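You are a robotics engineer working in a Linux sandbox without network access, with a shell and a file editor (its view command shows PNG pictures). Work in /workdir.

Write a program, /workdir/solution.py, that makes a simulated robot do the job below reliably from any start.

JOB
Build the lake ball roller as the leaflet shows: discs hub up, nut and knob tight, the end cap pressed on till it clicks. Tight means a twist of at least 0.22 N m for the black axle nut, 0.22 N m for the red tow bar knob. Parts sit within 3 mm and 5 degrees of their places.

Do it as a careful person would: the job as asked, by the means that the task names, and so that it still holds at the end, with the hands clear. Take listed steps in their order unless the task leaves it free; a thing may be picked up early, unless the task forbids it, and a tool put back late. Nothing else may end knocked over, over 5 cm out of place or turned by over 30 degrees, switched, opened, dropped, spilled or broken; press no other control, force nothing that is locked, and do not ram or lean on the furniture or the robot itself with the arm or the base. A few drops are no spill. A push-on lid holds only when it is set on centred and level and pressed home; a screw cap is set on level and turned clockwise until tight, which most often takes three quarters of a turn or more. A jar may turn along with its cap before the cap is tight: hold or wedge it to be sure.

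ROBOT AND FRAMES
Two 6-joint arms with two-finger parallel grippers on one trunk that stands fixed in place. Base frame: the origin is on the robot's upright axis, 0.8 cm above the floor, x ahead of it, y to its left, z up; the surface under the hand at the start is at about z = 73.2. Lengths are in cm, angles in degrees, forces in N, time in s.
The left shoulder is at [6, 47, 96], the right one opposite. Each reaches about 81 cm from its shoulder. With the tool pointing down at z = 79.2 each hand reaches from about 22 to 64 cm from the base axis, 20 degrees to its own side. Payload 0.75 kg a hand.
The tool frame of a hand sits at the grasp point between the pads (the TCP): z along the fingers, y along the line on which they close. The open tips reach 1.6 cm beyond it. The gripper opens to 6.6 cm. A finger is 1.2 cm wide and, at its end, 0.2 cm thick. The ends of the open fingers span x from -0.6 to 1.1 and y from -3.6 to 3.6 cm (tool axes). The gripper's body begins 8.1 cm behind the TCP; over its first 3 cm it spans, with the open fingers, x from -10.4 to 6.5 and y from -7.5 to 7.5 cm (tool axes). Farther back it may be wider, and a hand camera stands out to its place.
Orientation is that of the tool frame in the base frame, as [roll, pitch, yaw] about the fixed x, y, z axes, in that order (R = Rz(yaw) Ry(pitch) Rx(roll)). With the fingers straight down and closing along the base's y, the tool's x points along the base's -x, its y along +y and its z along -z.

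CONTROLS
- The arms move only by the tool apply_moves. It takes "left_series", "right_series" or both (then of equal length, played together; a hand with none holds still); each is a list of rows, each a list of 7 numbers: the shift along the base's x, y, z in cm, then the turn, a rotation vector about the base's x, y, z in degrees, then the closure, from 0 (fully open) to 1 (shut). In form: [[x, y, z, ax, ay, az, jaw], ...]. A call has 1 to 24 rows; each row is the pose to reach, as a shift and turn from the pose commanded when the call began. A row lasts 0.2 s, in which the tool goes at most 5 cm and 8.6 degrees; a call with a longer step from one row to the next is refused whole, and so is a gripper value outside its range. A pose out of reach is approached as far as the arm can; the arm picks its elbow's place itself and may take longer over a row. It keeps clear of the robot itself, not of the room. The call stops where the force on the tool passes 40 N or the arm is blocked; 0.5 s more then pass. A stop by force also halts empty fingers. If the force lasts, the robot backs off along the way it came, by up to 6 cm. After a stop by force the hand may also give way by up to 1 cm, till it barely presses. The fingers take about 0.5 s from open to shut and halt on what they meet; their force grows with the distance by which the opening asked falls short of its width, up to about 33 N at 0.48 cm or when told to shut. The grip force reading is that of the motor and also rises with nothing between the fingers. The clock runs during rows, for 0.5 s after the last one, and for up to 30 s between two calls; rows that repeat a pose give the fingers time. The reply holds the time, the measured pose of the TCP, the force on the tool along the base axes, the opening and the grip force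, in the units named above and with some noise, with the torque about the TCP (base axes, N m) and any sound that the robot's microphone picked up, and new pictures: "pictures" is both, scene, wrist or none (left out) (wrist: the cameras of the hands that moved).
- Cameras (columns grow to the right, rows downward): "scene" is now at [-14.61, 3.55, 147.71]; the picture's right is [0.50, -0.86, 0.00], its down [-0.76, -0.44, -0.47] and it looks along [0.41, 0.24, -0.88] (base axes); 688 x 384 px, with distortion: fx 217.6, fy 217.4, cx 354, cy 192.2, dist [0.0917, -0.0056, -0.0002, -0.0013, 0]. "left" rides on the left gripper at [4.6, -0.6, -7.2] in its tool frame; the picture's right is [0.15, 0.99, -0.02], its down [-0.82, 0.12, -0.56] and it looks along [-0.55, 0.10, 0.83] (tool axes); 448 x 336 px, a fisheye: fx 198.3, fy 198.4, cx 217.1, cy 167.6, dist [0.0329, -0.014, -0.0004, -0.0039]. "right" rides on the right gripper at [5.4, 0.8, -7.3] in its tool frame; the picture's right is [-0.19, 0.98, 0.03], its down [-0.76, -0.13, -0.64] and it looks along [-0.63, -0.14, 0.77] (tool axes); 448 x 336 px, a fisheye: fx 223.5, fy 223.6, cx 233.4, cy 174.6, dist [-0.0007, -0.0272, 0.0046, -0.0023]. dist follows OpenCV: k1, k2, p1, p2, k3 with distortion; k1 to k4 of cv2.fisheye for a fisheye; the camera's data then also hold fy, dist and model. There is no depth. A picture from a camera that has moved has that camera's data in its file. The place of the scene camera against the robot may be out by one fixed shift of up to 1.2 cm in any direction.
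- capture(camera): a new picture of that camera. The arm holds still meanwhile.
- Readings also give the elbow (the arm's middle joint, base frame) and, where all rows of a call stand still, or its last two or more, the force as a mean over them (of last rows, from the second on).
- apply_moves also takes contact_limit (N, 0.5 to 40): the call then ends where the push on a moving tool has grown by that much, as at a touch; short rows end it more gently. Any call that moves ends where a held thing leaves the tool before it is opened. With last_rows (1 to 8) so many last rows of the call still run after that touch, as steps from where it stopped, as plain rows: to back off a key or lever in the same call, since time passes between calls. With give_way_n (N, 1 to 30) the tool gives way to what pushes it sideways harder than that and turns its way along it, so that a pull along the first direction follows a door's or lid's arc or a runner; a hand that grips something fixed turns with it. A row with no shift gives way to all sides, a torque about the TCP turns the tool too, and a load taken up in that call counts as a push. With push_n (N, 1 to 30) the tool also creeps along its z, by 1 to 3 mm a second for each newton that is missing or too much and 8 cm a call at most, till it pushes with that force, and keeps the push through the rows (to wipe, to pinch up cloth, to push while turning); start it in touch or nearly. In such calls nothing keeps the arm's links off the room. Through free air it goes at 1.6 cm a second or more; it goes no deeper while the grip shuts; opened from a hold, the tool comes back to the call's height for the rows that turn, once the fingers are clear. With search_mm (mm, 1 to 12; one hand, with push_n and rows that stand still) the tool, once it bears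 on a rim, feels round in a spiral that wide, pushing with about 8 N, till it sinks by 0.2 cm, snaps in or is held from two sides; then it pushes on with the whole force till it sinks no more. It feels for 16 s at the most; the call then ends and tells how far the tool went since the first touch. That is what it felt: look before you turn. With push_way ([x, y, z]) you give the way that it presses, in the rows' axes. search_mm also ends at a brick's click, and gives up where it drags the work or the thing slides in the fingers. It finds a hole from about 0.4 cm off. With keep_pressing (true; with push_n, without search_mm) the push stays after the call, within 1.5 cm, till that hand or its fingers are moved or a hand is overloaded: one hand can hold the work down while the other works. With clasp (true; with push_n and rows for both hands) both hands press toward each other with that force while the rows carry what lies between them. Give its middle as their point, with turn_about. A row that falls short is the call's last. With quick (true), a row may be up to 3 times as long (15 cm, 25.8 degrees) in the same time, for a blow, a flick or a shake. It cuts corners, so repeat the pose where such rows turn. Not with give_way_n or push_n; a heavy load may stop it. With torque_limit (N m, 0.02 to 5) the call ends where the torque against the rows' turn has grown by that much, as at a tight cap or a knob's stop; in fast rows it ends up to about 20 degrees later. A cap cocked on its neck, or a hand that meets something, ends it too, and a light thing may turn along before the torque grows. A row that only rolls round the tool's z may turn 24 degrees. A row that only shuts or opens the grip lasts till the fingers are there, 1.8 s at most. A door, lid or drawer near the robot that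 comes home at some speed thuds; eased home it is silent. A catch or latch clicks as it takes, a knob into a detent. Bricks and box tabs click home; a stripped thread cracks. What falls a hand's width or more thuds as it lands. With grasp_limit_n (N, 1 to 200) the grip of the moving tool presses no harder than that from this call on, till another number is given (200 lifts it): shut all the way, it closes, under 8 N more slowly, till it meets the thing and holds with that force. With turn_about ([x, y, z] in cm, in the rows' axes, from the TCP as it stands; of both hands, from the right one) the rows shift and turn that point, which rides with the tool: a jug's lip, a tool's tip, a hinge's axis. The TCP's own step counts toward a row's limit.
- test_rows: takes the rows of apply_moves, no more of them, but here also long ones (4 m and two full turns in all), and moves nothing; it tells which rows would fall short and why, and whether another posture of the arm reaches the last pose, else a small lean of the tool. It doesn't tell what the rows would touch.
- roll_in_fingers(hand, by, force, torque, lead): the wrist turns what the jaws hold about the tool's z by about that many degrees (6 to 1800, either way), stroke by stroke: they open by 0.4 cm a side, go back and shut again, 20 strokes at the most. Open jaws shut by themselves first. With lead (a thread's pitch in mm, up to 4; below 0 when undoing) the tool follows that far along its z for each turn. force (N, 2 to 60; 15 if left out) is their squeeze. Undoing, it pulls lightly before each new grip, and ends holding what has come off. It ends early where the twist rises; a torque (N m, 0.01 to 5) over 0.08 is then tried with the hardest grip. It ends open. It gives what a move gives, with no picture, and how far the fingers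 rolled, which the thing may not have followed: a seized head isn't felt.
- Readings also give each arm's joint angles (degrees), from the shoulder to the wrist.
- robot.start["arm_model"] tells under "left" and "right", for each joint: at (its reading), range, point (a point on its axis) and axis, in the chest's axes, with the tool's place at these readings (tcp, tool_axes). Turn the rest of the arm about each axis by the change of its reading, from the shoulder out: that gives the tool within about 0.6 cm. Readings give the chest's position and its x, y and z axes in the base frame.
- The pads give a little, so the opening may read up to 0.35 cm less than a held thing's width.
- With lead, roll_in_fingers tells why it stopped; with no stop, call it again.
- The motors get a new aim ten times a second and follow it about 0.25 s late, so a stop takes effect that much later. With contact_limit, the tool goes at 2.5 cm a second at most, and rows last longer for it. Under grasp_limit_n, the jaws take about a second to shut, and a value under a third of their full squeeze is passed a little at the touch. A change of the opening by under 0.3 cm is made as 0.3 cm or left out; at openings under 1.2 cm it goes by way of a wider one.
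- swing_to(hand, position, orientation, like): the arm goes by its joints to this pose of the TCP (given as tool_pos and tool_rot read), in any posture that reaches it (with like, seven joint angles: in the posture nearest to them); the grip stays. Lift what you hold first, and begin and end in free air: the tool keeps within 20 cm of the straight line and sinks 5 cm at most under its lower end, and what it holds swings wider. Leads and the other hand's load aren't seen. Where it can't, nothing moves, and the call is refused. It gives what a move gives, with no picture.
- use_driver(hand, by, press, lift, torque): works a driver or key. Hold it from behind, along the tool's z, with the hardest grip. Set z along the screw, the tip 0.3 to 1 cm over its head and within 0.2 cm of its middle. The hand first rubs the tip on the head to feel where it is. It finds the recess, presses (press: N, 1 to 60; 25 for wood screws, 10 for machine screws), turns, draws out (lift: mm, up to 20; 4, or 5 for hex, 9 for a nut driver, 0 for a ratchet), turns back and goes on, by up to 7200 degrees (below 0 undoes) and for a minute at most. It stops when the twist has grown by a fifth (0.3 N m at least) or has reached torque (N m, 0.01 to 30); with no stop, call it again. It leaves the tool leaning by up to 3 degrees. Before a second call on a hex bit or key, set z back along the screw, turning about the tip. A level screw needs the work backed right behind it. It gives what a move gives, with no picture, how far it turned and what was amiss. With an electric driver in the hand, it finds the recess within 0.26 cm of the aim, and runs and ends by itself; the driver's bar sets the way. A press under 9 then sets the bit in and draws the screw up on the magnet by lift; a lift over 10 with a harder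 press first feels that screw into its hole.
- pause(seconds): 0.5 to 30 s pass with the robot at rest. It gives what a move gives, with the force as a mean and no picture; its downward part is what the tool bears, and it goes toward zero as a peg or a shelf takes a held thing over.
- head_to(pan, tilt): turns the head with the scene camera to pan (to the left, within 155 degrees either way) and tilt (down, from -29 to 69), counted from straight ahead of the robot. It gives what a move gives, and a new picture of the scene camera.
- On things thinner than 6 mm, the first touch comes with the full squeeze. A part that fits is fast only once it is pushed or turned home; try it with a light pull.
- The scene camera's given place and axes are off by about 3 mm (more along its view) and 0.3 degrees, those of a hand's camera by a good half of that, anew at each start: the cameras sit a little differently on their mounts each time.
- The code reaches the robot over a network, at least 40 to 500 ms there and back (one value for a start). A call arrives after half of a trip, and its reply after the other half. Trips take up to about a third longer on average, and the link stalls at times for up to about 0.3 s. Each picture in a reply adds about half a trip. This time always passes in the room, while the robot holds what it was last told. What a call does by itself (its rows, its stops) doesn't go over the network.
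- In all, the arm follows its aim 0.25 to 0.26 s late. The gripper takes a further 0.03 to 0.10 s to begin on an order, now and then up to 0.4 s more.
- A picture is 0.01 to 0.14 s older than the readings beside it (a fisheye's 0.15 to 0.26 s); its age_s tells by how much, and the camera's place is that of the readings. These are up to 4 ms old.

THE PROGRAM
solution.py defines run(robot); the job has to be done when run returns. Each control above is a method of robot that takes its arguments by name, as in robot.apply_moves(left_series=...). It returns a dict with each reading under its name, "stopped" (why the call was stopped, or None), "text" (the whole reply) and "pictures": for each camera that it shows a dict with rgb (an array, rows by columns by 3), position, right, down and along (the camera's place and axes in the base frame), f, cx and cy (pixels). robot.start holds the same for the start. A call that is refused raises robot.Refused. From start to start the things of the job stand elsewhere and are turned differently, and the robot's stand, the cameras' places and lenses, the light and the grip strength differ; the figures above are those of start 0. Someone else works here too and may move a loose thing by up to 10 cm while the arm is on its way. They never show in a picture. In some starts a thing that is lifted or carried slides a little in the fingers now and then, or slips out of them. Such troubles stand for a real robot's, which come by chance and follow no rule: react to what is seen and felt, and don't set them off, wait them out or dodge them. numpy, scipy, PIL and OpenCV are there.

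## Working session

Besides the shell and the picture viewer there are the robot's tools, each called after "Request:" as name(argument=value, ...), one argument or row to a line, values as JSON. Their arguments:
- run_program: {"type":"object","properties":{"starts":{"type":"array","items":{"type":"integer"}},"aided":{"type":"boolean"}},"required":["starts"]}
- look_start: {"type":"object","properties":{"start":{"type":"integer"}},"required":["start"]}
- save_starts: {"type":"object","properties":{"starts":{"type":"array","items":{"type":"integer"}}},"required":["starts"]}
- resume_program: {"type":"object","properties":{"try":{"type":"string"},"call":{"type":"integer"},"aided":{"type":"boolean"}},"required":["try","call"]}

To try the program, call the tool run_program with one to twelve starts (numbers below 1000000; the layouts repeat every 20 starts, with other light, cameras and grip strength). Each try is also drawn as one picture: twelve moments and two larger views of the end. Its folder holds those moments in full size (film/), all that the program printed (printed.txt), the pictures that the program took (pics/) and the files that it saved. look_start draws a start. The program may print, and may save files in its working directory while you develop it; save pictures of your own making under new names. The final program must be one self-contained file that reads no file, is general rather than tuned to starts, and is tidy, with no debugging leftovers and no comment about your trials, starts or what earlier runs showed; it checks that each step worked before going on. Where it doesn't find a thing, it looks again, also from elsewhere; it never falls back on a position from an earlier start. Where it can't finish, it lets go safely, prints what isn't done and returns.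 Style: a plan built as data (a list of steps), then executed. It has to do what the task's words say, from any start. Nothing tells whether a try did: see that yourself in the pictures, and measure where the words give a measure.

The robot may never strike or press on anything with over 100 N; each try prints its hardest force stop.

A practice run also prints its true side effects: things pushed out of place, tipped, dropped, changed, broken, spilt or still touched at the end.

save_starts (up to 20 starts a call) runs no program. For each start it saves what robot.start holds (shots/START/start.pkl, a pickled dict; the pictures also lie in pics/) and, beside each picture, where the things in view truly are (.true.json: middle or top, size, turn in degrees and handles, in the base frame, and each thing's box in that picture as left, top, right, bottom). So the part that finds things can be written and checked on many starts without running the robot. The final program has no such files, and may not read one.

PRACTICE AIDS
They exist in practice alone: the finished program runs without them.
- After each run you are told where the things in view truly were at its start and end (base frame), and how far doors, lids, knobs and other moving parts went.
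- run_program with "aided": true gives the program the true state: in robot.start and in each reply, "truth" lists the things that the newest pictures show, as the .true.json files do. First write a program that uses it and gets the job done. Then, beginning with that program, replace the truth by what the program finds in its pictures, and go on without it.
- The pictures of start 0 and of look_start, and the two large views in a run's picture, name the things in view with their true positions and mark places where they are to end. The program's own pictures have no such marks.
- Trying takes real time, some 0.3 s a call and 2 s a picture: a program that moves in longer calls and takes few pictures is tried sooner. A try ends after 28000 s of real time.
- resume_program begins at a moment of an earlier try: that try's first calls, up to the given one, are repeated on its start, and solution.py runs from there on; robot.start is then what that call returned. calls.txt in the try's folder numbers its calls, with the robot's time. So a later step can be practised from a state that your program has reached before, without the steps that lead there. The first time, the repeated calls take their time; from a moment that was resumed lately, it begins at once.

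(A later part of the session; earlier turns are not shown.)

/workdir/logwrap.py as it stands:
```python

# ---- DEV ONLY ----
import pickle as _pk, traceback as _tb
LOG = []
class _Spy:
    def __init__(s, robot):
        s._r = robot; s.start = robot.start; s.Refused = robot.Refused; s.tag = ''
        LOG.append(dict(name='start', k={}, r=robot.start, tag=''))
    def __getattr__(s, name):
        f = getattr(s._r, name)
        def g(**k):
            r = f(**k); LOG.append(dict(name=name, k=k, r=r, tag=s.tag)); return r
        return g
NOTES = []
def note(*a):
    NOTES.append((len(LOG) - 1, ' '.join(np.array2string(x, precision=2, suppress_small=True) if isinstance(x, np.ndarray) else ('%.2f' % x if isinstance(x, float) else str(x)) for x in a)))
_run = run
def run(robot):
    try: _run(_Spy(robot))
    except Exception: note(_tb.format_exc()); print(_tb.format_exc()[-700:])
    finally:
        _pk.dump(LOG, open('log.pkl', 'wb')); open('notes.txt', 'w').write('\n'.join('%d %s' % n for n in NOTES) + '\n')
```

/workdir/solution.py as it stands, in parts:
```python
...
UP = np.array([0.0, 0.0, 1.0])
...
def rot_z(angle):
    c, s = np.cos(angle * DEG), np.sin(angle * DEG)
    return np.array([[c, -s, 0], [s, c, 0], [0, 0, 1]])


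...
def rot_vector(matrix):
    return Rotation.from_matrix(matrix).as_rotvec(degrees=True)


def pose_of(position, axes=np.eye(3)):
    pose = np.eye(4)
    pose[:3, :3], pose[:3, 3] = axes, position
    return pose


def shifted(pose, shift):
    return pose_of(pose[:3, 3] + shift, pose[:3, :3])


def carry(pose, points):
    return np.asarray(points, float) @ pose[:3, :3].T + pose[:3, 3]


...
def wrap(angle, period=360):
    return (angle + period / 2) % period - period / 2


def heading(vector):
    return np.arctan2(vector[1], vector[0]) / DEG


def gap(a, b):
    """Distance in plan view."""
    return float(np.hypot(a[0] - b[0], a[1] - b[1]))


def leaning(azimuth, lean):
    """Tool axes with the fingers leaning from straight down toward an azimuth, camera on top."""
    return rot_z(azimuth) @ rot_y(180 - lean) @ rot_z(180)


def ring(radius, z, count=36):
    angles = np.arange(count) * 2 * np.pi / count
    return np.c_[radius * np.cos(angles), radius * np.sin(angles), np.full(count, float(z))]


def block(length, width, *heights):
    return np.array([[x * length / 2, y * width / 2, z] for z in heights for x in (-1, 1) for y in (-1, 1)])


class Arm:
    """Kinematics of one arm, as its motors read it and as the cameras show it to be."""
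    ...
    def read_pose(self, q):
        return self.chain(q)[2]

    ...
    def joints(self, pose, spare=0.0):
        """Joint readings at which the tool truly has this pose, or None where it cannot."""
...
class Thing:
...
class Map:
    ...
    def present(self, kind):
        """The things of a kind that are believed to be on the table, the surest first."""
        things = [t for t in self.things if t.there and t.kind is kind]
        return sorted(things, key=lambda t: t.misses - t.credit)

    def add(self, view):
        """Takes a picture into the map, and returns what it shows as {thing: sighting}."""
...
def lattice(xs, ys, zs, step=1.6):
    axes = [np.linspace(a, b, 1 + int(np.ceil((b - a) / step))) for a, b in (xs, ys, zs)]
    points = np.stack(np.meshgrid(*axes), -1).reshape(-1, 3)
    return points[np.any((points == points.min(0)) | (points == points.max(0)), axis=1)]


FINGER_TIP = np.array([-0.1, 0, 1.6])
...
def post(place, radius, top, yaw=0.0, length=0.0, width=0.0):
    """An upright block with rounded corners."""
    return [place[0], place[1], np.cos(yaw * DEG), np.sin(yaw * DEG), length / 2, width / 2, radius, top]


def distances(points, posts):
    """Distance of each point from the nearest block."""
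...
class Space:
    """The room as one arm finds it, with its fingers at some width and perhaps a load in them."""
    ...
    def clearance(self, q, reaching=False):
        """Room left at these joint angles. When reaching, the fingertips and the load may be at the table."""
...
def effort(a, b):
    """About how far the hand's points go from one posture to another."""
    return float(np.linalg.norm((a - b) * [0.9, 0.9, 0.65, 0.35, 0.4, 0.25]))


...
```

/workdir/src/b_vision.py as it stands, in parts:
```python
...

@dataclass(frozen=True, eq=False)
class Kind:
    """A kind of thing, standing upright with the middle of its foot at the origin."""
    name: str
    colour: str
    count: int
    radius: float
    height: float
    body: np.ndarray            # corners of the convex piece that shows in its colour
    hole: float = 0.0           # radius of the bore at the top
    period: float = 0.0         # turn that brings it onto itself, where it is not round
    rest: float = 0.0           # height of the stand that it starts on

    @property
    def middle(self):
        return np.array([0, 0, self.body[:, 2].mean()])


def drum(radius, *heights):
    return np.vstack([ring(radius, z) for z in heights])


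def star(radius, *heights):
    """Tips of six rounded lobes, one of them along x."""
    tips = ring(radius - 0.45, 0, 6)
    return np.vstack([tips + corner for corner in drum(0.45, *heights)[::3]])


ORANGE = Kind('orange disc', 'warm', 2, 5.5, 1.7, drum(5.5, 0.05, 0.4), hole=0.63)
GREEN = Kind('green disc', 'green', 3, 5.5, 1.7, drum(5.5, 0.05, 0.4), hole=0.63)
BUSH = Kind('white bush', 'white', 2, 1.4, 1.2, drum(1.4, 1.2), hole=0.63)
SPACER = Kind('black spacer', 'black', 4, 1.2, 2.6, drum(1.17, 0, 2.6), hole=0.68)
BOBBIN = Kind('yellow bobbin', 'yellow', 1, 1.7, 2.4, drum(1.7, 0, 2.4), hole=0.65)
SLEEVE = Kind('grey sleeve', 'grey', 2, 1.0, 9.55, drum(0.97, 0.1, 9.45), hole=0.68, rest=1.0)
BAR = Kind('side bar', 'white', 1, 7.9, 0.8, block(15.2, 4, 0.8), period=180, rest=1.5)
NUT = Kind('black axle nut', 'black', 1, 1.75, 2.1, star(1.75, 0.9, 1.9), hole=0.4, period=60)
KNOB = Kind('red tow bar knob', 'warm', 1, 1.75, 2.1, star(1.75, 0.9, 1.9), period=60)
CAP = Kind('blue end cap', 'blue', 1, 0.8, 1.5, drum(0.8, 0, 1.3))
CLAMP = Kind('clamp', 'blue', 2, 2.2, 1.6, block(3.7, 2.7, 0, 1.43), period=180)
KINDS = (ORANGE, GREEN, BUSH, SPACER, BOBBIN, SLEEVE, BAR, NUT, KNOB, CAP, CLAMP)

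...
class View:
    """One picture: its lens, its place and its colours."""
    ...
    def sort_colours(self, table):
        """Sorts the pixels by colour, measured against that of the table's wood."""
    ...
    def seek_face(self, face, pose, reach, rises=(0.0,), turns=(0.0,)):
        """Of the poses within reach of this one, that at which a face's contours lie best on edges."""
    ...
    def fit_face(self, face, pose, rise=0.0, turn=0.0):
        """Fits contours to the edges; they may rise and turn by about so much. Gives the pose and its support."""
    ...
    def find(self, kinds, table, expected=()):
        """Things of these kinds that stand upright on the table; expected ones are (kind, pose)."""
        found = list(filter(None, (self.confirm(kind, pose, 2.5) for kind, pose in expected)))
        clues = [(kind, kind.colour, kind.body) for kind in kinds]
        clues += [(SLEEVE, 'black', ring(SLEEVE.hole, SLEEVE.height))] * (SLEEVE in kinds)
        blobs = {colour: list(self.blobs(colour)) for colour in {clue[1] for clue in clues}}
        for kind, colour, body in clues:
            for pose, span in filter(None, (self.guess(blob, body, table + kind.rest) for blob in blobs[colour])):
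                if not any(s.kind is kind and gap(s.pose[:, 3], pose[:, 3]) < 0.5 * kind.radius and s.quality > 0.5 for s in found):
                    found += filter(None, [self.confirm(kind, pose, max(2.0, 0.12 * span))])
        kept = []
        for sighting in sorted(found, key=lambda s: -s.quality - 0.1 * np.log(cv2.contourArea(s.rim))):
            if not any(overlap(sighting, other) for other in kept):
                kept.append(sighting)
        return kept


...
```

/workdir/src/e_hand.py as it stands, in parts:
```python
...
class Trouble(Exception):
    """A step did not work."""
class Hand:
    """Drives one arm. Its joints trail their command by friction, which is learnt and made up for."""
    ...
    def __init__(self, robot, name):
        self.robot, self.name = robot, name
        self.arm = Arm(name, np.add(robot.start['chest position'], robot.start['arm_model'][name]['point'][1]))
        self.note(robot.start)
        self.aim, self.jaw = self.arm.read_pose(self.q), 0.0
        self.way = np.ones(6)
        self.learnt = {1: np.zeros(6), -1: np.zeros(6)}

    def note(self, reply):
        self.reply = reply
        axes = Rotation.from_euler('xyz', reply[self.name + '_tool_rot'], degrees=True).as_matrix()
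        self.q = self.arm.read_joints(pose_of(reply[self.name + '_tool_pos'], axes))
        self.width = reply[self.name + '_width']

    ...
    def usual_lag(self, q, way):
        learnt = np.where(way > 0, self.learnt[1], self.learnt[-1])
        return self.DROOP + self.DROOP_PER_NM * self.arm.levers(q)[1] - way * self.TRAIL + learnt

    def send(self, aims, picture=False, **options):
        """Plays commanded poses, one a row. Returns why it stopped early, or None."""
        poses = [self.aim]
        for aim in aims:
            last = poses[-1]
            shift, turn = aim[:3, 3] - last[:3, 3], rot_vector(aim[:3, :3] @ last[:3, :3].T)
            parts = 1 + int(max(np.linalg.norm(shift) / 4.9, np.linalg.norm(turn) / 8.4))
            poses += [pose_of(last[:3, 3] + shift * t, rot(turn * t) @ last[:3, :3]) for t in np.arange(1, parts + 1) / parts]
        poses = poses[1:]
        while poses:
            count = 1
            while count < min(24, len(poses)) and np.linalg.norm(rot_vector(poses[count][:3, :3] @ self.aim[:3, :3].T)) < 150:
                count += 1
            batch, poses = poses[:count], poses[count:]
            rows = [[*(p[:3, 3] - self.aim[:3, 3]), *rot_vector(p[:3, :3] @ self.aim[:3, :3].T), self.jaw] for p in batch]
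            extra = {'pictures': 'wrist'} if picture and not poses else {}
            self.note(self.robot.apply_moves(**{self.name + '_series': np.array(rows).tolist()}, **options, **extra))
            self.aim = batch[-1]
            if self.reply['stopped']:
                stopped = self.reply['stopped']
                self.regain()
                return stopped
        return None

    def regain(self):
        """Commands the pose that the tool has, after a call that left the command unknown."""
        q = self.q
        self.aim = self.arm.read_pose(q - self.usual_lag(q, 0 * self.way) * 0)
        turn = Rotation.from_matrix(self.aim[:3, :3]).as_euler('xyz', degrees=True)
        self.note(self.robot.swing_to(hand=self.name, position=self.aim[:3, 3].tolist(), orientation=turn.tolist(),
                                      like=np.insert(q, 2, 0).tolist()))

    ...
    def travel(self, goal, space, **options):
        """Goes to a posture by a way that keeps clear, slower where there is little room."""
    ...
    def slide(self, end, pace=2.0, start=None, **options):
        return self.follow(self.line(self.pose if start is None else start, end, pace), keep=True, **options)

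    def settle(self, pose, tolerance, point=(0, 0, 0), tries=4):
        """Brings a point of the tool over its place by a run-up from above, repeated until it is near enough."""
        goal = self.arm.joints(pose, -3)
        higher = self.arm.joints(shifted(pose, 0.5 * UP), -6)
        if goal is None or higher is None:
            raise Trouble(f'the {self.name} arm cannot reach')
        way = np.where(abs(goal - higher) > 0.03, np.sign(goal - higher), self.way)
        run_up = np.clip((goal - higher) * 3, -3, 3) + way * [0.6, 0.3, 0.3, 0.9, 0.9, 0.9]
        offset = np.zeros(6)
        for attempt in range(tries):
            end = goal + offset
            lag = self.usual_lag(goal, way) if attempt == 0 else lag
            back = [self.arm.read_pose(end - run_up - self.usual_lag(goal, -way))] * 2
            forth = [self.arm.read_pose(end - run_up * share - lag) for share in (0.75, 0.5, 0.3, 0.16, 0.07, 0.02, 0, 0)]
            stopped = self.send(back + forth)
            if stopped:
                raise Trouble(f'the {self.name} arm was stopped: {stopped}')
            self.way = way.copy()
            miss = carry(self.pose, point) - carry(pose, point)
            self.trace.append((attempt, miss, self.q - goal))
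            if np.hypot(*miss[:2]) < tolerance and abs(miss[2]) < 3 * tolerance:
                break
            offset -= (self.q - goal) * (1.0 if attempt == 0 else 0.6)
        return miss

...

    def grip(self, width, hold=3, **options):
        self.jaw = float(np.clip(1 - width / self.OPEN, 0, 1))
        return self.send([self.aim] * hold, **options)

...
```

```bash
cd /workdir && python3 - <<'E'
f='/workdir/src/b_vision.py'; s=open(f).read()
a=s.index("@dataclass(frozen=True, eq=False)"); b=s.index("@dataclass\nclass Sighting")
s=s[:a]+'''@dataclass(frozen=True, eq=False)
class Kind:
    """A kind of thing, standing upright with the middle of its foot at the origin."""
    name: str
    colour: str
    count: int
    radius: float
    height: float
    body: np.ndarray            # corners of the convex piece that shows in its colour
    face: tuple = ()            # contours that show from close above
    span: float = 0.0           # width at which the fingers take it
    grip: float = 0.0           # height of the fingertips on it
    period: float = 0.0         # turn that brings it onto itself, where it is not round
    rest: float = 0.0           # height of the stand that it starts on

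    @property
    def middle(self):
        return np.array([0, 0, self.body[:, 2].mean()])


def drum(radius, *heights):
    return np.vstack([ring(radius, z) for z in heights])


def washer(outer, inner, z):
    return ring(outer, z, 48), ring(inner, z, 32)


def star(z):
    """Six rounded lobes, one of them along x."""
    lobes = 1.42 + 0.33 * np.cos(np.arange(72) * np.pi / 12) ** 2
    return ring(1, z, 72) * np.c_[lobes, lobes, np.ones(72)]


ROD_SPAN = 9.3
DISC = dict(radius=5.5, height=1.7, body=drum(5.5, 0.05, 0.4), face=washer(1.6, 0.65, 1.7), span=3.2, grip=0.6)
STAR = dict(radius=1.75, height=2.1, body=np.vstack([star(0.9), star(1.9)]), span=3.1, grip=0.7, period=60)
BAR_FACE = (*(ring(0.45, 0.8, 24) + [x, 0, 0] for x in (-ROD_SPAN / 2, ROD_SPAN / 2)),
            np.vstack([np.linspace(a, b, 12)[1:-1] for a, b in block(15.2, 4, 0.8)[[[0, 1], [1, 3], [3, 2], [2, 0]]]]))

ORANGE = Kind('orange disc', 'warm', 2, **DISC)
GREEN = Kind('green disc', 'green', 3, **DISC)
BUSH = Kind('white bush', 'white', 2, 1.4, 1.2, drum(1.4, 1.2), washer(1.4, 0.63, 1.2), 2.8, 0.2)
SPACER = Kind('black spacer', 'black', 4, 1.2, 2.6, drum(1.17, 0, 2.6), washer(1.2, 0.68, 2.6), 2.4, 0.7)
BOBBIN = Kind('yellow bobbin', 'yellow', 1, 1.7, 2.4, drum(1.7, 0, 2.4), washer(1.7, 0.65, 2.4), 3.4, 0.2)
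SLEEVE = Kind('grey sleeve', 'grey', 2, 1.0, 9.55, drum(0.97, 0.1, 9.45), washer(1.0, 0.68, 9.55), 2.0, 6.0, rest=1.0)
BAR = Kind('side bar', 'white', 1, 7.9, 0.8, block(15.2, 4, 0.8), BAR_FACE, 4.0, 0.05, period=180, rest=1.5)
NUT = Kind('black axle nut', 'black', 1, face=(star(2.0), ring(0.35, 2.1, 20)), **STAR)
KNOB = Kind('red tow bar knob', 'warm', 1, face=(star(2.0),), **STAR)
CAP = Kind('blue end cap', 'blue', 1, 0.8, 1.5, drum(0.8, 0, 1.3), (ring(0.8, 1.2), ring(0.5, 1.5, 24)), 1.6, 0.3)
CLAMP = Kind('clamp', 'blue', 2, 2.2, 1.6, block(3.7, 2.7, 0, 1.43), period=180)
KINDS = (ORANGE, GREEN, BUSH, SPACER, BOBBIN, SLEEVE, BAR, NUT, KNOB, CAP, CLAMP)


'''+s[b:]
s=s.replace("ring(SLEEVE.hole, SLEEVE.height)","SLEEVE.face[1]")
open(f,'w').write(s)
f='/workdir/src/e_hand.py'; s=open(f).read()
s=s.replace("""        self.aim, self.jaw = self.arm.read_pose(self.q), 0.0
""","""        self.aim, self.jaw = None, 0.0
""").replace("""        self.learnt = {1: np.zeros(6), -1: np.zeros(6)}
""","""        self.learnt = {1: np.zeros(6), -1: np.zeros(6)}
        self.regain()
""")
s=s.replace("""                stopped = self.reply['stopped']
                self.regain()
                return stopped
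""","""                stopped = self.reply['stopped']
                note('STOP', stopped)
                if 'now the measured' in stopped:
                    self.aim = self.arm.read_pose(self.q)
                else:
                    self.regain()
                return stopped
""").replace("self.arm.read_pose(q - self.usual_lag(q, 0 * self.way) * 0)","self.arm.read_pose(q)")
a=s.index("    def settle("); b=s.index("    def grip(")
s=s[:a]+'''    def miss(self, pose, point):
        return carry(self.pose, point) - carry(pose, point)

    def settle(self, pose, point, tolerance, tries=4):
        """Brings a point of the tool to its place by a run-up from above, repeated until it is near enough."""
        goal, higher = self.arm.joints(pose, -3), self.arm.joints(shifted(pose, 0.5 * UP), -6)
        if goal is None or higher is None:
            raise Trouble(f'the {self.name} arm cannot reach')
        way = np.where(abs(goal - higher) > 0.03, np.sign(goal - higher), self.way)
        run_up = np.clip((goal - higher) * 3, -3, 3) + way * [0.45, 0.3, 0.3, 0.7, 0.7, 0.7]
        back = self.arm.read_pose(goal - run_up - self.usual_lag(goal, -way))
        lag, offset = self.usual_lag(goal, way), np.zeros(3)
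        forth = [self.arm.read_pose(goal - run_up * share - lag) for share in (0.7, 0.45, 0.25, 0.12, 0.04, 0, 0)]
        for attempt in range(tries):
            stopped = self.send([shifted(aim, offset) for aim in [back, back] + forth])
            if stopped:
                raise Trouble(f'the {self.name} arm was stopped: {stopped}')
            self.way = way.copy()
            miss = self.miss(pose, point)
            note('settle', attempt, miss, self.q - goal)
            if np.hypot(*miss[:2]) < tolerance and abs(miss[2]) < 0.1 + tolerance:
                break
            offset -= miss * (0.9 if attempt == 0 else 0.6)

'''+s[b:]
open(f,'w').write(s)
E
cat > src/f_job.py <<'E'

# ---------------------------------------------------------------------------------------------
# The job
# ---------------------------------------------------------------------------------------------

SHOULDER = 22.6                 # height at which the rods narrow to their threaded tips
LEAN = 35                       # at this lean the hand's camera looks down along a held part
PARKED = {'left': pose_of([18, 62, 112], leaning(220, 0)), 'right': pose_of([20, -52, 112], leaning(180, 0))}
OUTLOOKS = {                    # x, y, azimuth and lean of the survey's pictures
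    'right': [(42, -26, 180, 0), (36, -8, 100, 25), (42, -30, 0, 30), (38, -18, -50, 20)],
    'left': [(42, 58, 180, 0), (42, 14, 180, 0), (34, 2, -100, 20), (42, 28, -55, 30), (44, 50, -30, 30),
             (40, 64, 60, 30), (42, 36, 30, 30), (38, 14, 0, 25)],
}


@dataclass(eq=False)
class Rod:
    name: str
    along: float                # its place on the frame
    top: float
    level: float = 0.8          # height of what is stacked on it
    stack: list = field(default_factory=list)
    offset: np.ndarray = field(default_factory=lambda: np.zeros(3))


@dataclass
class Load:
    """A part in the fingers."""
    kind: Kind
    pose: np.ndarray            # in the tool's frame
    lean: float
    width: float                # of the fingers on it

    @property
    def foot(self):
        return self.pose[:3, 3]

    @property
    def points(self):
        body = self.kind.body
        outline = lattice((-7.6, 7.6), (-2, 2), (0, 0.8)) if self.kind is BAR else body[::1 + len(body) // 40]
        return carry(self.pose, outline)

    def tool_at(self, foot, azimuth):
        axes = leaning(azimuth, self.lean)
        return pose_of(foot - axes @ self.foot, axes)


def grasp_pose(kind, foot, azimuth, lean):
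    """Tool pose at which the part's axis runs through the lowest corner of the pads."""
    axes = leaning(azimuth, lean)
    forward = np.interp(lean, [0, 25], [-0.55, 0.15])
    return pose_of(foot + kind.grip * UP + forward * rot_z(azimuth)[:, 0] - axes @ FINGER_TIP, axes)


def opening(kind):
    return min(Hand.OPEN, kind.span + 2.2)


def strain(q):
    """A cost for postures near the joints' ends, a stretched elbow or a straight wrist."""
    return float(np.sum(np.maximum(0, [20, 10, 30, 20, 20, 15] - np.minimum(q - Arm.LOW, Arm.HIGH - q)) * [1, 1, 2, 1, 2, 1]))


class Job:
    def __init__(self, robot):
        self.robot = robot
        self.left, self.right = Hand(robot, 'left'), Hand(robot, 'right')
        self.map = Map([self.left.arm, self.right.arm])
        self.rods = {'axle': Rod('axle', 2.88, 26.6), 'tow bar': Rod('tow bar', 2.88 - ROD_SPAN, 25.1)}

    # -- the room --------------------------------------------------------------------------

    def on_rod(self, rod, height):
        return carry(self.map.frame(), [rod.along, 0, height]) + rod.offset

    def loose(self, kind):
        """The things of a kind that are still to be fitted."""
        used = sum(part is kind for rod in self.rods.values() for part, _ in rod.stack)
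        return self.map.present(kind)[:kind.count - used]

    def posts(self, skip=None):
        table, frame = self.map.table, self.map.frame()
        posts = [post((-10, 0), 0, 92, 0, 48, 130)]
        if frame is None:
            return posts + [post((60, 20), 0, table + 28, 0, 44, 110)]
        posts.append(post(frame[:, 3], 0, table + 2, heading(frame[:, 0]), 27, 3))
        for rod in self.rods.values():
            if rod is not skip:
                posts.append(post(self.on_rod(rod, 0), 0.5, table + rod.top))
            for kind, level in rod.stack:
                place = self.on_rod(rod, 0) - (kind is BAR) * frame[:3, 0] * ROD_SPAN / 2
                if rod is not skip or level < rod.level - 3 or kind.radius > 5:
                    posts += self.blocks(kind, place, table + level, heading(frame[:, 0]))
        for kind in KINDS[:-1]:
            for thing in self.loose(kind):
                if thing is not skip:
                    posts += self.blocks(kind, thing.place, table + thing.rest, thing.yaw)
        return posts

    @staticmethod
    def blocks(kind, place, foot, yaw):
        if kind is BAR:
            return [post(place, 0, foot + kind.height, yaw, 15.2, 4)]
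        if kind in (ORANGE, GREEN):
            return [post(place, kind.radius, foot + 0.4), post(place, kind.span / 2, foot + kind.height)]
        return [post(place, kind.radius, foot + kind.height)]

    def space(self, hand, load=None, width=None, skip=None):
        width = width or (load.width if load else hand.OPEN)
        return Space(hand.arm, self.posts(skip), self.map.table, width, load.points if load else ())

    def go(self, hand, pose, load=None, **options):
        goal = hand.arm.joints(pose, -3)
        if goal is None:
            raise Trouble(f'the {hand.name} arm cannot reach')
        hand.travel(goal, self.space(hand, load), **options)

    def park(self, hand):
        if np.linalg.norm(hand.pose[:3, 3] - PARKED[hand.name][:3, 3]) > 4:
            self.go(hand, PARKED[hand.name])

    def look(self, hand, pose):
        self.go(hand, pose, hold=2, picture=True)
        view = hand.view()
        self.map.add(view)
        return view

    def survey(self):
        for hand in (self.left, self.right):
            self.park(hand)
        self.map.add(View(self.robot.head_to(pan=18, tilt=52)['pictures']['scene']))
        for hand in (self.right, self.left):
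            for x, y, azimuth, lean in OUTLOOKS[hand.name]:
                self.look(hand, pose_of([x, y, 110], leaning(azimuth, lean)))
            self.park(self.right)

    # -- picking up and putting down -------------------------------------------------------

    def grasps(self, hand, kind, pose, skip=None, leans=(LEAN, 28, 43, 20)):
        """Ways to take a part at this pose as (cost, azimuth, lean), the best first."""
        space = self.space(hand, width=opening(kind), skip=skip)
        azimuths = heading(pose[:, 0]) + np.arange(0, 360, kind.period) if kind.period else np.arange(0, 360, 12)
        options = []
        for lean in leans:
            for azimuth in azimuths:
                tool = grasp_pose(kind, pose[:3, 3], azimuth, lean)
                postures = [hand.arm.joints(shifted(tool, rise * UP), 3) for rise in (6, 0)]
                if any(q is None for q in postures):
                    continue
                room = min(space.clearance(q, True) for q in (*postures, np.mean(postures, 0)))
                if room > 0.4:
                    cost = 6 * abs(lean - LEAN) + 60 / min(room, 3) + max(map(strain, postures)) + 0.5 * effort(postures[0], hand.q)
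                    options.append((cost, azimuth, lean))
            if options and min(options)[0] < 70:
                break
        return sorted(options)

    def inspect(self, view, kind, pose, reach):
        """Exact pose of a part that stands near this one, from its top face; None if it is not there."""
        turns = (-20, -10, 0, 10, 20, 30) if kind.period == 60 else (0,)
        pose = view.seek_face(kind.face, pose, reach, turns=turns)
        pose, support = view.fit_face(kind.face, pose, 0.1, 10 * bool(kind.period))
        note('inspect', kind.name, pose[:3, 3], support)
        return pose if support > 0.55 else None

    def pick(self, hand, thing):
        """Takes a thing from the table. Returns the load, or None if it is not to be had there."""
        kind = thing.kind
        hand.jaw = 1 - opening(kind) / hand.OPEN
        for _ in range(3):
            planned = self.map.pose(thing)
            options = self.grasps(hand, kind, planned, thing)
            if not options:
                return None
            _, azimuth, lean = options[0]
            note('pick', hand.name, kind.name, thing.place, np.array(options[0]))
            view = self.look(hand, shifted(grasp_pose(kind, planned[:3, 3], azimuth, lean), 6 * UP))
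            seen = self.inspect(view, kind, self.map.pose(thing), 1.0) if thing.there else None
            if seen is None:
                thing.there = False
                return None
            twist = wrap(heading(seen[:, 0]) - azimuth, kind.period) if kind.period else 0
            thing.yaw = heading(seen[:, 0])
            if abs(twist) < 15:
                break
        foot = np.r_[seen[:2, 3], self.map.table + thing.rest]
        tool = grasp_pose(kind, foot, azimuth + twist, lean)
        hand.slide(tool)
        miss = hand.miss(tool, FINGER_TIP)
        note('down', miss)
        if np.hypot(*miss[:2]) > 0.25 or abs(miss[2]) > 0.2:
            hand.settle(tool, FINGER_TIP, 0.15, 3)
        hand.grip(0, picture=True)
        thing.there = False
        view = hand.view()
        view.sort_colours(self.map.table)
        taken = self.inspect(view, kind, pose_of(foot, seen[:3, :3]), 0.8)
        note('grip', hand.width)
        load = Load(kind, np.linalg.inv(hand.pose) @ (seen if taken is None else taken), lean, hand.width)
        hand.slide(shifted(hand.pose, 6 * UP))
        return load

    def regard(self, hand, load):
        """Measures anew how the part sits in the fingers."""
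        view = hand.view()
        view.sort_colours(self.map.table)
        face = load.kind.face
        pose = view.seek_face(face, hand.pose @ load.pose, 0.6, rises=(0, -0.5))
        pose, support = view.fit_face(face, pose, 0.5, 3 * bool(load.kind.period))
        pose = np.linalg.inv(hand.pose) @ pose
        note('regard', (np.linalg.inv(load.pose) @ pose)[:3, 3], support, hand.width - load.width)
        load.pose = pose
        return view

    def free_spot(self, kind):
        """A clear place on the table that both hands reach, as its pose and the right hand's ways to it."""
        posts = [p[:-1] + [1e3] for p in self.posts()]
        spots = np.array([[x, y, self.map.table] for x in np.arange(23, 56, 1.5) for y in np.arange(-20, 20, 1.5)])
        room = distances(spots, posts) - kind.radius
        reach = np.max([np.hypot(*(spots - hand.arm.shoulder)[:, :2].T) for hand in (self.left, self.right)], 0)
        for i in np.argsort(np.maximum(reach, 58) - 3 * np.minimum(room, 5))[:30]:
            pose = pose_of(spots[i])
            if room[i] > 1.2 and self.grasps(self.left, kind, pose):
                yield pose

    def relay(self, thing):
        """The right hand sets a thing down where the left one reaches it."""
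        hand = self.right
        self.park(self.left)
        load = self.pick(hand, thing)
        if load:
            for pose in self.free_spot(load.kind):
                options = self.grasps(hand, load.kind, pose_of(pose[:3, 3], rot_z(0)), leans=[load.lean])
                if options:
                    break
            tool = load.tool_at(pose[:3, 3], options[0][1])
            self.go(hand, shifted(tool, 5 * UP), load, picture=True)
            self.regard(hand, load)
            tool = load.tool_at(pose[:3, 3] - 0.1 * UP, options[0][1])
            hand.slide(tool, 1.5, learn=False)
            placed = hand.pose @ load.pose
            note('put', pose[:3, 3], placed[:3, 3], rot_vector(placed[:3, :3] @ rot_z(-heading(placed[:, 0]))))
            hand.grip(opening(load.kind))
            hand.slide(shifted(hand.pose, 6 * UP))
            self.map.things.append(Thing(load.kind, placed[:2, 3], heading(placed[:, 0]), 0.0, credit=thing.credit))
        self.park(hand)

    def fetch(self, kind):
        """Gets a part of this kind into the left hand."""
        axle = self.on_rod(self.rods['axle'], 0)
        for _ in range(6):
            things = sorted(self.loose(kind), key=lambda t: gap(t.place, axle))
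            near = [t for t in things if self.grasps(self.left, kind, self.map.pose(t), t)]
            if near:
                load = self.pick(self.left, near[0])
                if load:
                    return load
            elif things:
                self.relay(things[0])
        raise Trouble(f'no {kind.name} found')

    # -- fitting ---------------------------------------------------------------------------

    def approach(self, load, rod, foot, lowest, azimuths):
        """The azimuth at which the load goes from this point down to a height with the most ease."""
        hand, options = self.left, []
        space = Space(hand.arm, self.posts(rod), self.map.table, opening(load.kind))
        for azimuth in azimuths:
            tool = load.tool_at(foot, azimuth)
            postures = [hand.arm.joints(shifted(tool, rise * UP), 3) for rise in (2.5, 0, lowest - foot[2])]
            if all(q is not None for q in postures):
                room = min(space.clearance(q) for q in postures)
                bias = abs(wrap(azimuth - heading(foot - hand.arm.shoulder) - 30))
                options.append((60 / np.clip(room, 0.01, 3) + max(map(strain, postures)) + 0.2 * bias, azimuth))
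        if not options:
            raise Trouble(f'the {rod.name} is out of reach')
        return min(options)[1]

    def sight_tip(self, view, rod):
        guess = pose_of(self.on_rod(rod, rod.top))
        face = (ring(0.3, 0),)
        pose, support = view.fit_face(face, view.seek_face(face, guess, 0.3), 0.2)
        note('tip', pose[:3, 3] - guess[:3, 3], support)

    def thread(self, kind, rod):
        hand, load = self.left, self.fetch(kind)
        over = self.on_rod(rod, rod.top + 1.0)
        lowest = max(rod.level + 0.1, rod.top - 8.0 - kind.grip)
        azimuth = self.approach(load, rod, over, self.map.table + lowest, range(0, 360, 10))
        self.go(hand, load.tool_at(over + 1.5 * UP, azimuth), load, picture=True)
        self.regard(hand, load)
        start = load.tool_at(over, azimuth)
        hand.settle(start, load.foot, 0.07)
        for height in (max(SHOULDER + 0.8, lowest), lowest):
            end = load.tool_at(self.on_rod(rod, height), azimuth)
            stopped = hand.slide(end, 0.5, start=pose_of(hand.pose[:3, 3] * UP + start[:3, 3] * (1 - UP), start[:3, :3]), contact_limit=7, learn=False, picture=True)
            note('descend', height, hand.miss(end, load.foot), np.array(hand.reply['left_force']))
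            view = hand.view()
            view.sort_colours(self.map.table)
            if stopped:
                hand.send([hand.aim] * 3, push_n=6, search_mm=4, push_way=[0, 0, -1], picture=True)
                note('search', hand.miss(end, load.foot), hand.reply['text'].split('\n')[-3:])
                hand.regain()
                hand.slide(shifted(hand.pose, -hand.miss(end, load.foot) * UP), 0.5, contact_limit=7, learn=False, picture=True)
                note('descend', height, hand.miss(end, load.foot))
            elif kind is not SLEEVE:
                self.sight_tip(view, rod)
        hand.grip(opening(kind))
        hand.slide(shifted(start, (1.5 - kind.grip) * UP), start=hand.pose)
        rod.stack.append((kind, rod.level))
        rod.level += kind.height
        self.go(hand, shifted(start, (4 - kind.grip) * UP - 9 * rot_z(azimuth)[:, 0]), hold=2, picture=True)

    def bridge(self, kind, rod):
        hand, load = self.left, self.fetch(kind)
        frame = self.map.frame()
        tow = self.rods['tow bar']

        def middle(height):
            return (self.on_rod(rod, height) + self.on_rod(tow, height)) / 2

        over = middle(rod.top + 0.7)
        azimuth = self.approach(load, rod, over, middle(rod.level)[2], heading(frame[:, 0]) + np.array([0, 180]))
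        self.go(hand, load.tool_at(over + 1.5 * UP, azimuth), load, picture=True)
        self.regard(hand, load)
        yaw = heading((load.tool_at(over, azimuth) @ load.pose)[:, 0])
        azimuth += wrap(heading(frame[:, 0]) - yaw, 180)
        note('bar tilt', (load.tool_at(over, azimuth) @ load.pose)[:3, 2])
        start = load.tool_at(over, azimuth)
        hand.settle(start, load.foot, 0.05, 6)
        for height in (rod.top - 0.8, tow.top - 0.8, rod.level):
            end = load.tool_at(middle(height), azimuth)
            stopped = hand.slide(end, 0.4, start=pose_of(hand.pose[:3, 3] * UP + start[:3, 3] * (1 - UP), start[:3, :3]), contact_limit=6, learn=False, picture=True)
            note('descend', height, hand.miss(end, load.foot), np.array(hand.reply['left_force']))
            if stopped:
                hand.send([hand.aim] * 3, push_n=4, search_mm=4, push_way=[0, 0, -1], picture=True)
                note('search', hand.miss(end, load.foot), hand.reply['text'].split('\n')[-3:])
                hand.regain()
        hand.grip(opening(kind))
        hand.slide(shifted(start, 2 * UP), picture=True)
        rod.stack.append((kind, rod.level))
        rod.level = tow.level = rod.level + kind.height

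E
cat > src/g_plan.py <<'E'

# ---------------------------------------------------------------------------------------------
# The leaflet's steps
# ---------------------------------------------------------------------------------------------

PLAN = [
    *[('thread', kind, 'axle') for kind in (BUSH, ORANGE, SPACER, GREEN, SPACER, GREEN, SPACER, GREEN, SPACER, ORANGE, BUSH)],
    *[('thread', kind, 'tow bar') for kind in (SLEEVE, BOBBIN, SLEEVE)],
    ('bridge', BAR, 'axle'),
]


def run(robot):
    job = Job(robot)
    job.survey()
    for action, kind, rod in PLAN:
        checkpoint(job, kind.name)
        getattr(job, action)(kind, job.rods[rod])
    checkpoint(job, 'end')
    job.park(job.left)
E
cat >> logwrap.py <<'E'
def _flat(job):
    M = job.map; ix = {t: i for i, t in enumerate(M.things)}
    views = [dict({k: v for k, v in w.__dict__.items() if k not in ('rgb','image','colours','wood','tone','last','arm','sightings')}, arm=w.arm and w.arm.name, sightings=[[ix[t], *r] for t, *r in w.sightings]) for w in M.views]
    return dict(views=views, things=[dict(t.__dict__, kind=t.kind.name) for t in M.things], map={k: v for k, v in M.__dict__.items() if k not in ('arms','views','things')},
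        hands={h.name: dict({k: v for k, v in h.__dict__.items() if k not in ('robot','arm','reply')}, error=h.arm.error) for h in (job.left, job.right)},
        rods={n: dict(r.__dict__, stack=[(k.name, l) for k, l in r.stack]) for n, r in job.rods.items()},
        job={k: v for k, v in job.__dict__.items() if k not in ('robot','left','right','map','rods')})
def checkpoint(job, tag):
    job.robot.tag = tag; note('=====', tag); _pk.dump(_flat(job), open('state_%03d.pkl' % (len(LOG) - 1), 'wb'))
def restore(robot, d):
    K = {k.name: k for k in KINDS}; g = Hand.regain; Hand.regain = lambda s: None; job = Job(robot); Hand.regain = g; M = job.map
    for h in (job.left, job.right):
        x = dict(d['hands'][h.name]); h.arm.error = x.pop('error'); h.__dict__.update(x)
    M.__dict__.update(d['map']); M.things = [Thing(**dict(t, kind=K[t['kind']])) for t in d['things']]; job.__dict__.update(d['job'])
    for x in d['views']:
        w = View.__new__(View); w.__dict__.update(x, arm=x['arm'] and getattr(job, x['arm']).arm, sightings=[[M.things[i], *r] for i, *r in x['sightings']]); M.views.append(w)
    for n, r in d['rods'].items(): job.rods[n].__dict__.update(r, stack=[(K[k], l) for k, l in r['stack']])
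    return job
E
cat src/[a-g]_*.py logwrap.py > solution.py; python3 -c "import solution"
```

```text
(no output)
```

Request:
run_program(
  starts=[0,4,7],
  aided=true,
)

```text
start 0: the program ran to its end; ended at 159 s after 42 calls; force stops 0; side effects: none; picture: runs/010_start0/film.png
truly, at the start (base frame, cm): white bush middle [32.1, 7.5, 73.8], turned -108.0 degrees; orange disc middle [60.6, 11.9, 74.0], turned -178.0 degrees; black spacer middle [46.5, 15.7, 74.5], turned 45.0 degrees; green disc middle [42.6, 46.4, 74.0], turned 113.0 degrees; black spacer middle [32.2, -23.7, 74.5], turned -16.0 degrees; green disc middle [67.6, 66.0, 74.0], turned -74.0 degrees; black spacer middle [47.9, 28.0, 74.5], turned -131.0 degrees; green disc middle [47.9, 66.4, 74.0], turned 120.0 degrees; black spacer middle [60.9, -7.1, 74.5], turned 88.0 degrees; orange disc middle [59.9, 49.7, 74.0], turned -176.0 degrees; white bush middle [41.2, -8.2, 73.8], turned -14.0 degrees; grey sleeve middle [48.2, -1.9, 79.0], turned -124.0 degrees; yellow rope bobbin middle [40.3, -13.4, 74.4], turned -43.0 degrees; grey sleeve middle [47.2, -7.4, 79.0], turned 139.0 degrees; side bar middle [38.9, 19.6, 75.2], turned -66.0 degrees; black axle nut middle [32.1, 2.7, 74.2], turned 33.0 degrees
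truly, at the end (base frame, cm): white bush middle [54.4, 29.7, 74.6], turned 160.0 degrees; orange disc middle [60.6, 11.9, 74.0], turned -178.0 degrees; black spacer middle [46.5, 15.7, 74.5], turned 45.0 degrees; green disc middle [42.6, 46.4, 74.0], turned 113.0 degrees; black spacer middle [32.2, -23.7, 74.5], turned -16.0 degrees; green disc middle [67.6, 66.0, 74.0], turned -74.0 degrees; black spacer middle [47.9, 28.0, 74.5], turned -131.0 degrees; green disc middle [47.9, 66.4, 74.0], turned 120.0 degrees; black spacer middle [60.9, -7.1, 74.5], turned 88.0 degrees; orange disc middle [59.9, 49.7, 74.0], turned -176.0 degrees; white bush middle [41.2, -8.2, 73.8], turned -14.0 degrees; grey sleeve middle [48.2, -1.9, 79.0], turned -124.0 degrees; yellow rope bobbin middle [40.3, -13.4, 74.4], turned -43.0 degrees; grey sleeve middle [47.2, -7.4, 79.0], turned 139.0 degrees; side bar middle [38.9, 19.6, 75.2], turned -66.0 degrees; black axle nut middle [32.1, 2.7, 74.2], turned 33.0 degrees
                         ~~~~~~~~~~^^^^^^
  File "solution.py", line 1201, in fetch
    load = self.pick(self.left, near[0])
  File "solution.py", line 1123, in pick
    view = self.look(hand, shifted(grasp_pose(kind, planned[:3, 3], azimuth, lean), 6 * UP))
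  File "solution.py", line 1069, in look
    self.go(hand, pose, hold=2, picture=True)
    ~~~~~~~^^^^^^^^^^^^^^^^^^^^^^^^^^^^^^^^^^
  File "solution.py", line 1062, in go
    hand.travel(goal, self.space(hand, load), **options)
    ~~~~~~~~~~~^^^^^^^^^^^^^^^^^^^^^^^^^^^^^^^^^^^^^^^^^
  File "solution.py", line 876, in travel
    raise Trouble(f'the {self.name} arm finds no clear way')
<run_path>.Trouble: the left arm finds no clear way

start 4: the program ran to its end; ended at 303 s after 93 calls; force stops 0; side effects: none; picture: runs/010_start4/film.png
truly, at the start (base frame, cm): white bush middle [41.8, -27.6, 74.9], turned -149.0 degrees; orange disc middle [51.3, 67.9, 75.1], turned 13.0 degrees; black spacer middle [55.0, -12.7, 75.6], turned 82.0 degrees; green disc middle [69.2, 61.6, 75.1], turned -103.0 degrees; black spacer middle [51.5, 31.5, 75.6], turned -93.0 degrees; green disc middle [54.8, 41.6, 75.1], turned 171.0 degrees; black spacer middle [57.6, 2.4, 75.6], turned -9.0 degrees; green disc middle [71.0, -17.4, 75.1], turned -55.0 degrees; black spacer middle [39.4, 9.8, 75.6], turned 118.0 degrees; orange disc middle [70.7, 37.5, 75.1], turned 159.0 degrees; white bush middle [51.3, 14.0, 74.9], turned 14.0 degrees; grey sleeve middle [48.9, -2.7, 80.1], turned 160.0 degrees; yellow rope bobbin middle [40.3, -7.4, 75.5], turned 136.0 degrees; grey sleeve middle [46.6, -10.1, 80.1], turned -47.0 degrees; side bar middle [44.5, 26.3, 76.3], turned 82.0 degrees; black axle nut middle [51.8, -32.4, 75.3], turned -162.0 degrees
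truly, at the end (base frame, cm): white bush middle [41.8, -27.6, 74.9], turned -149.0 degrees; orange disc middle [51.3, 67.9, 75.1], turned 13.0 degrees; black spacer middle [55.0, -12.7, 75.6], turned 82.0 degrees; green disc middle [69.2, 61.6, 75.1], turned -103.0 degrees; green disc middle [60.6, 23.9, 81.4], turned -94.0 degrees; black spacer middle [57.6, 2.4, 75.6], turned -9.0 degrees; green disc middle [71.0, -17.4, 75.1], turned -55.0 degrees; black spacer middle [39.4, 9.8, 75.6], turned 118.0 degrees; orange disc middle [60.5, 23.9, 77.1], turned 134.0 degrees; grey sleeve middle [48.9, -2.7, 80.1], turned 160.0 degrees; yellow rope bobbin middle [40.3, -7.4, 75.5], turned 136.0 degrees; grey sleeve middle [46.6, -10.1, 80.1], turned -47.0 degrees; side bar middle [44.5, 26.3, 76.3], turned 82.0 degrees; black axle nut middle [51.8, -32.4, 75.3], turned -162.0 degrees; red tow bar knob middle [41.6, -18.1, 75.3], turned 41.0 degrees; blue end cap middle [36.1, -10.7, 75.1], turned 31.0 degrees
                         ~~~~~~~~~~^^^^^^
  File "solution.py", line 1201, in fetch
    load = self.pick(self.left, near[0])
  File "solution.py", line 1123, in pick
    view = self.look(hand, shifted(grasp_pose(kind, planned[:3, 3], azimuth, lean), 6 * UP))
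  File "solution.py", line 1069, in look
    self.go(hand, pose, hold=2, picture=True)
    ~~~~~~~^^^^^^^^^^^^^^^^^^^^^^^^^^^^^^^^^^
  File "solution.py", line 1062, in go
    hand.travel(goal, self.space(hand, load), **options)
    ~~~~~~~~~~~^^^^^^^^^^^^^^^^^^^^^^^^^^^^^^^^^^^^^^^^^
  File "solution.py", line 876, in travel
    raise Trouble(f'the {self.name} arm finds no clear way')
<run_path>.Trouble: the left arm finds no clear way

start 7: the program ran to its end; ended at 290 s after 79 calls; force stops 0; side effects: lr spacer is still touched; picture: runs/010_start7/film.png
truly, at the start (base frame, cm): white bush middle [29.8, 7.5, 75.1], turned 20.0 degrees; orange disc middle [55.0, 74.3, 75.4], turned -85.0 degrees; black spacer middle [65.7, -6.8, 75.9], turned 68.0 degrees; green disc middle [51.7, 57.3, 75.4], turned -173.0 degrees; black spacer middle [37.1, -1.3, 75.9], turned -2.0 degrees; green disc middle [52.9, 14.1, 75.4], turned 21.0 degrees; black spacer middle [25.5, 17.4, 75.9], turned 103.0 degrees; green disc middle [37.0, 78.8, 75.4], turned -92.0 degrees; black spacer middle [55.8, 28.9, 75.9], turned 85.0 degrees; orange disc middle [36.5, 58.1, 75.4], turned 3.0 degrees; white bush middle [36.9, -6.8, 75.1], turned -100.0 degrees; grey sleeve middle [44.6, -0.1, 80.3], turned 13.0 degrees; yellow rope bobbin middle [33.5, 21.7, 75.7], turned 95.0 degrees; grey sleeve middle [45.8, -5.8, 80.3], turned 171.0 degrees; side bar middle [30.4, 38.6, 76.5], turned -147.0 degrees; black axle nut middle [27.2, -14.3, 75.6], turned -145.0 degrees
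truly, at the end (base frame, cm): white bush middle [36.0, 8.4, 75.1], turned 18.0 degrees; orange disc middle [55.0, 74.3, 75.4], turned -85.0 degrees; black spacer middle [65.7, -6.8, 75.9], turned 68.0 degrees; green disc middle [51.7, 57.3, 75.4], turned -173.0 degrees; black spacer middle [37.1, -1.3, 75.9], turned -2.0 degrees; green disc middle [52.9, 14.1, 75.4], turned 21.0 degrees; black spacer middle [25.5, 17.4, 75.9], turned 103.0 degrees; green disc middle [37.0, 78.8, 75.4], turned -92.0 degrees; black spacer middle [55.6, 28.9, 81.1], turned 85.0 degrees; orange disc middle [48.0, 38.8, 76.2], turned -103.0 degrees; white bush middle [36.9, -6.8, 75.1], turned -100.0 degrees; grey sleeve middle [44.6, -0.1, 80.3], turned 13.0 degrees; yellow rope bobbin middle [33.5, 21.7, 75.7], turned 95.0 degrees; grey sleeve middle [45.8, -5.8, 80.3], turned 171.0 degrees; side bar middle [30.4, 38.6, 76.5], turned -147.0 degrees; black axle nut middle [27.2, -14.3, 75.6], turned -145.0 degrees
in run
    try: _run(_Spy(robot))
         ~~~~^^^^^^^^^^^^^
  File "solution.py", line 1307, in run
    getattr(job, action)(kind, job.rods[rod])
    ~~~~~~~~~~~~~~~~~~~~^^^^^^^^^^^^^^^^^^^^^
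  File "solution.py", line 1236, in thread
    self.go(hand, load.tool_at(over + 1.5 * UP, azimuth), load, picture=True)
    ~~~~~~~^^^^^^^^^^^^^^^^^^^^^^^^^^^^^^^^^^^^^^^^^^^^^^^^^^^^^^^^^^^^^^^^^^
  File "solution.py", line 1062, in go
    hand.travel(goal, self.space(hand, load), **options)
    ~~~~~~~~~~~^^^^^^^^^^^^^^^^^^^^^^^^^^^^^^^^^^^^^^^^^
  File "solution.py", line 876, in travel
    raise Trouble(f'the {self.name} arm finds no clear way')
<run_path>.Trouble: the left arm finds no clear way
```

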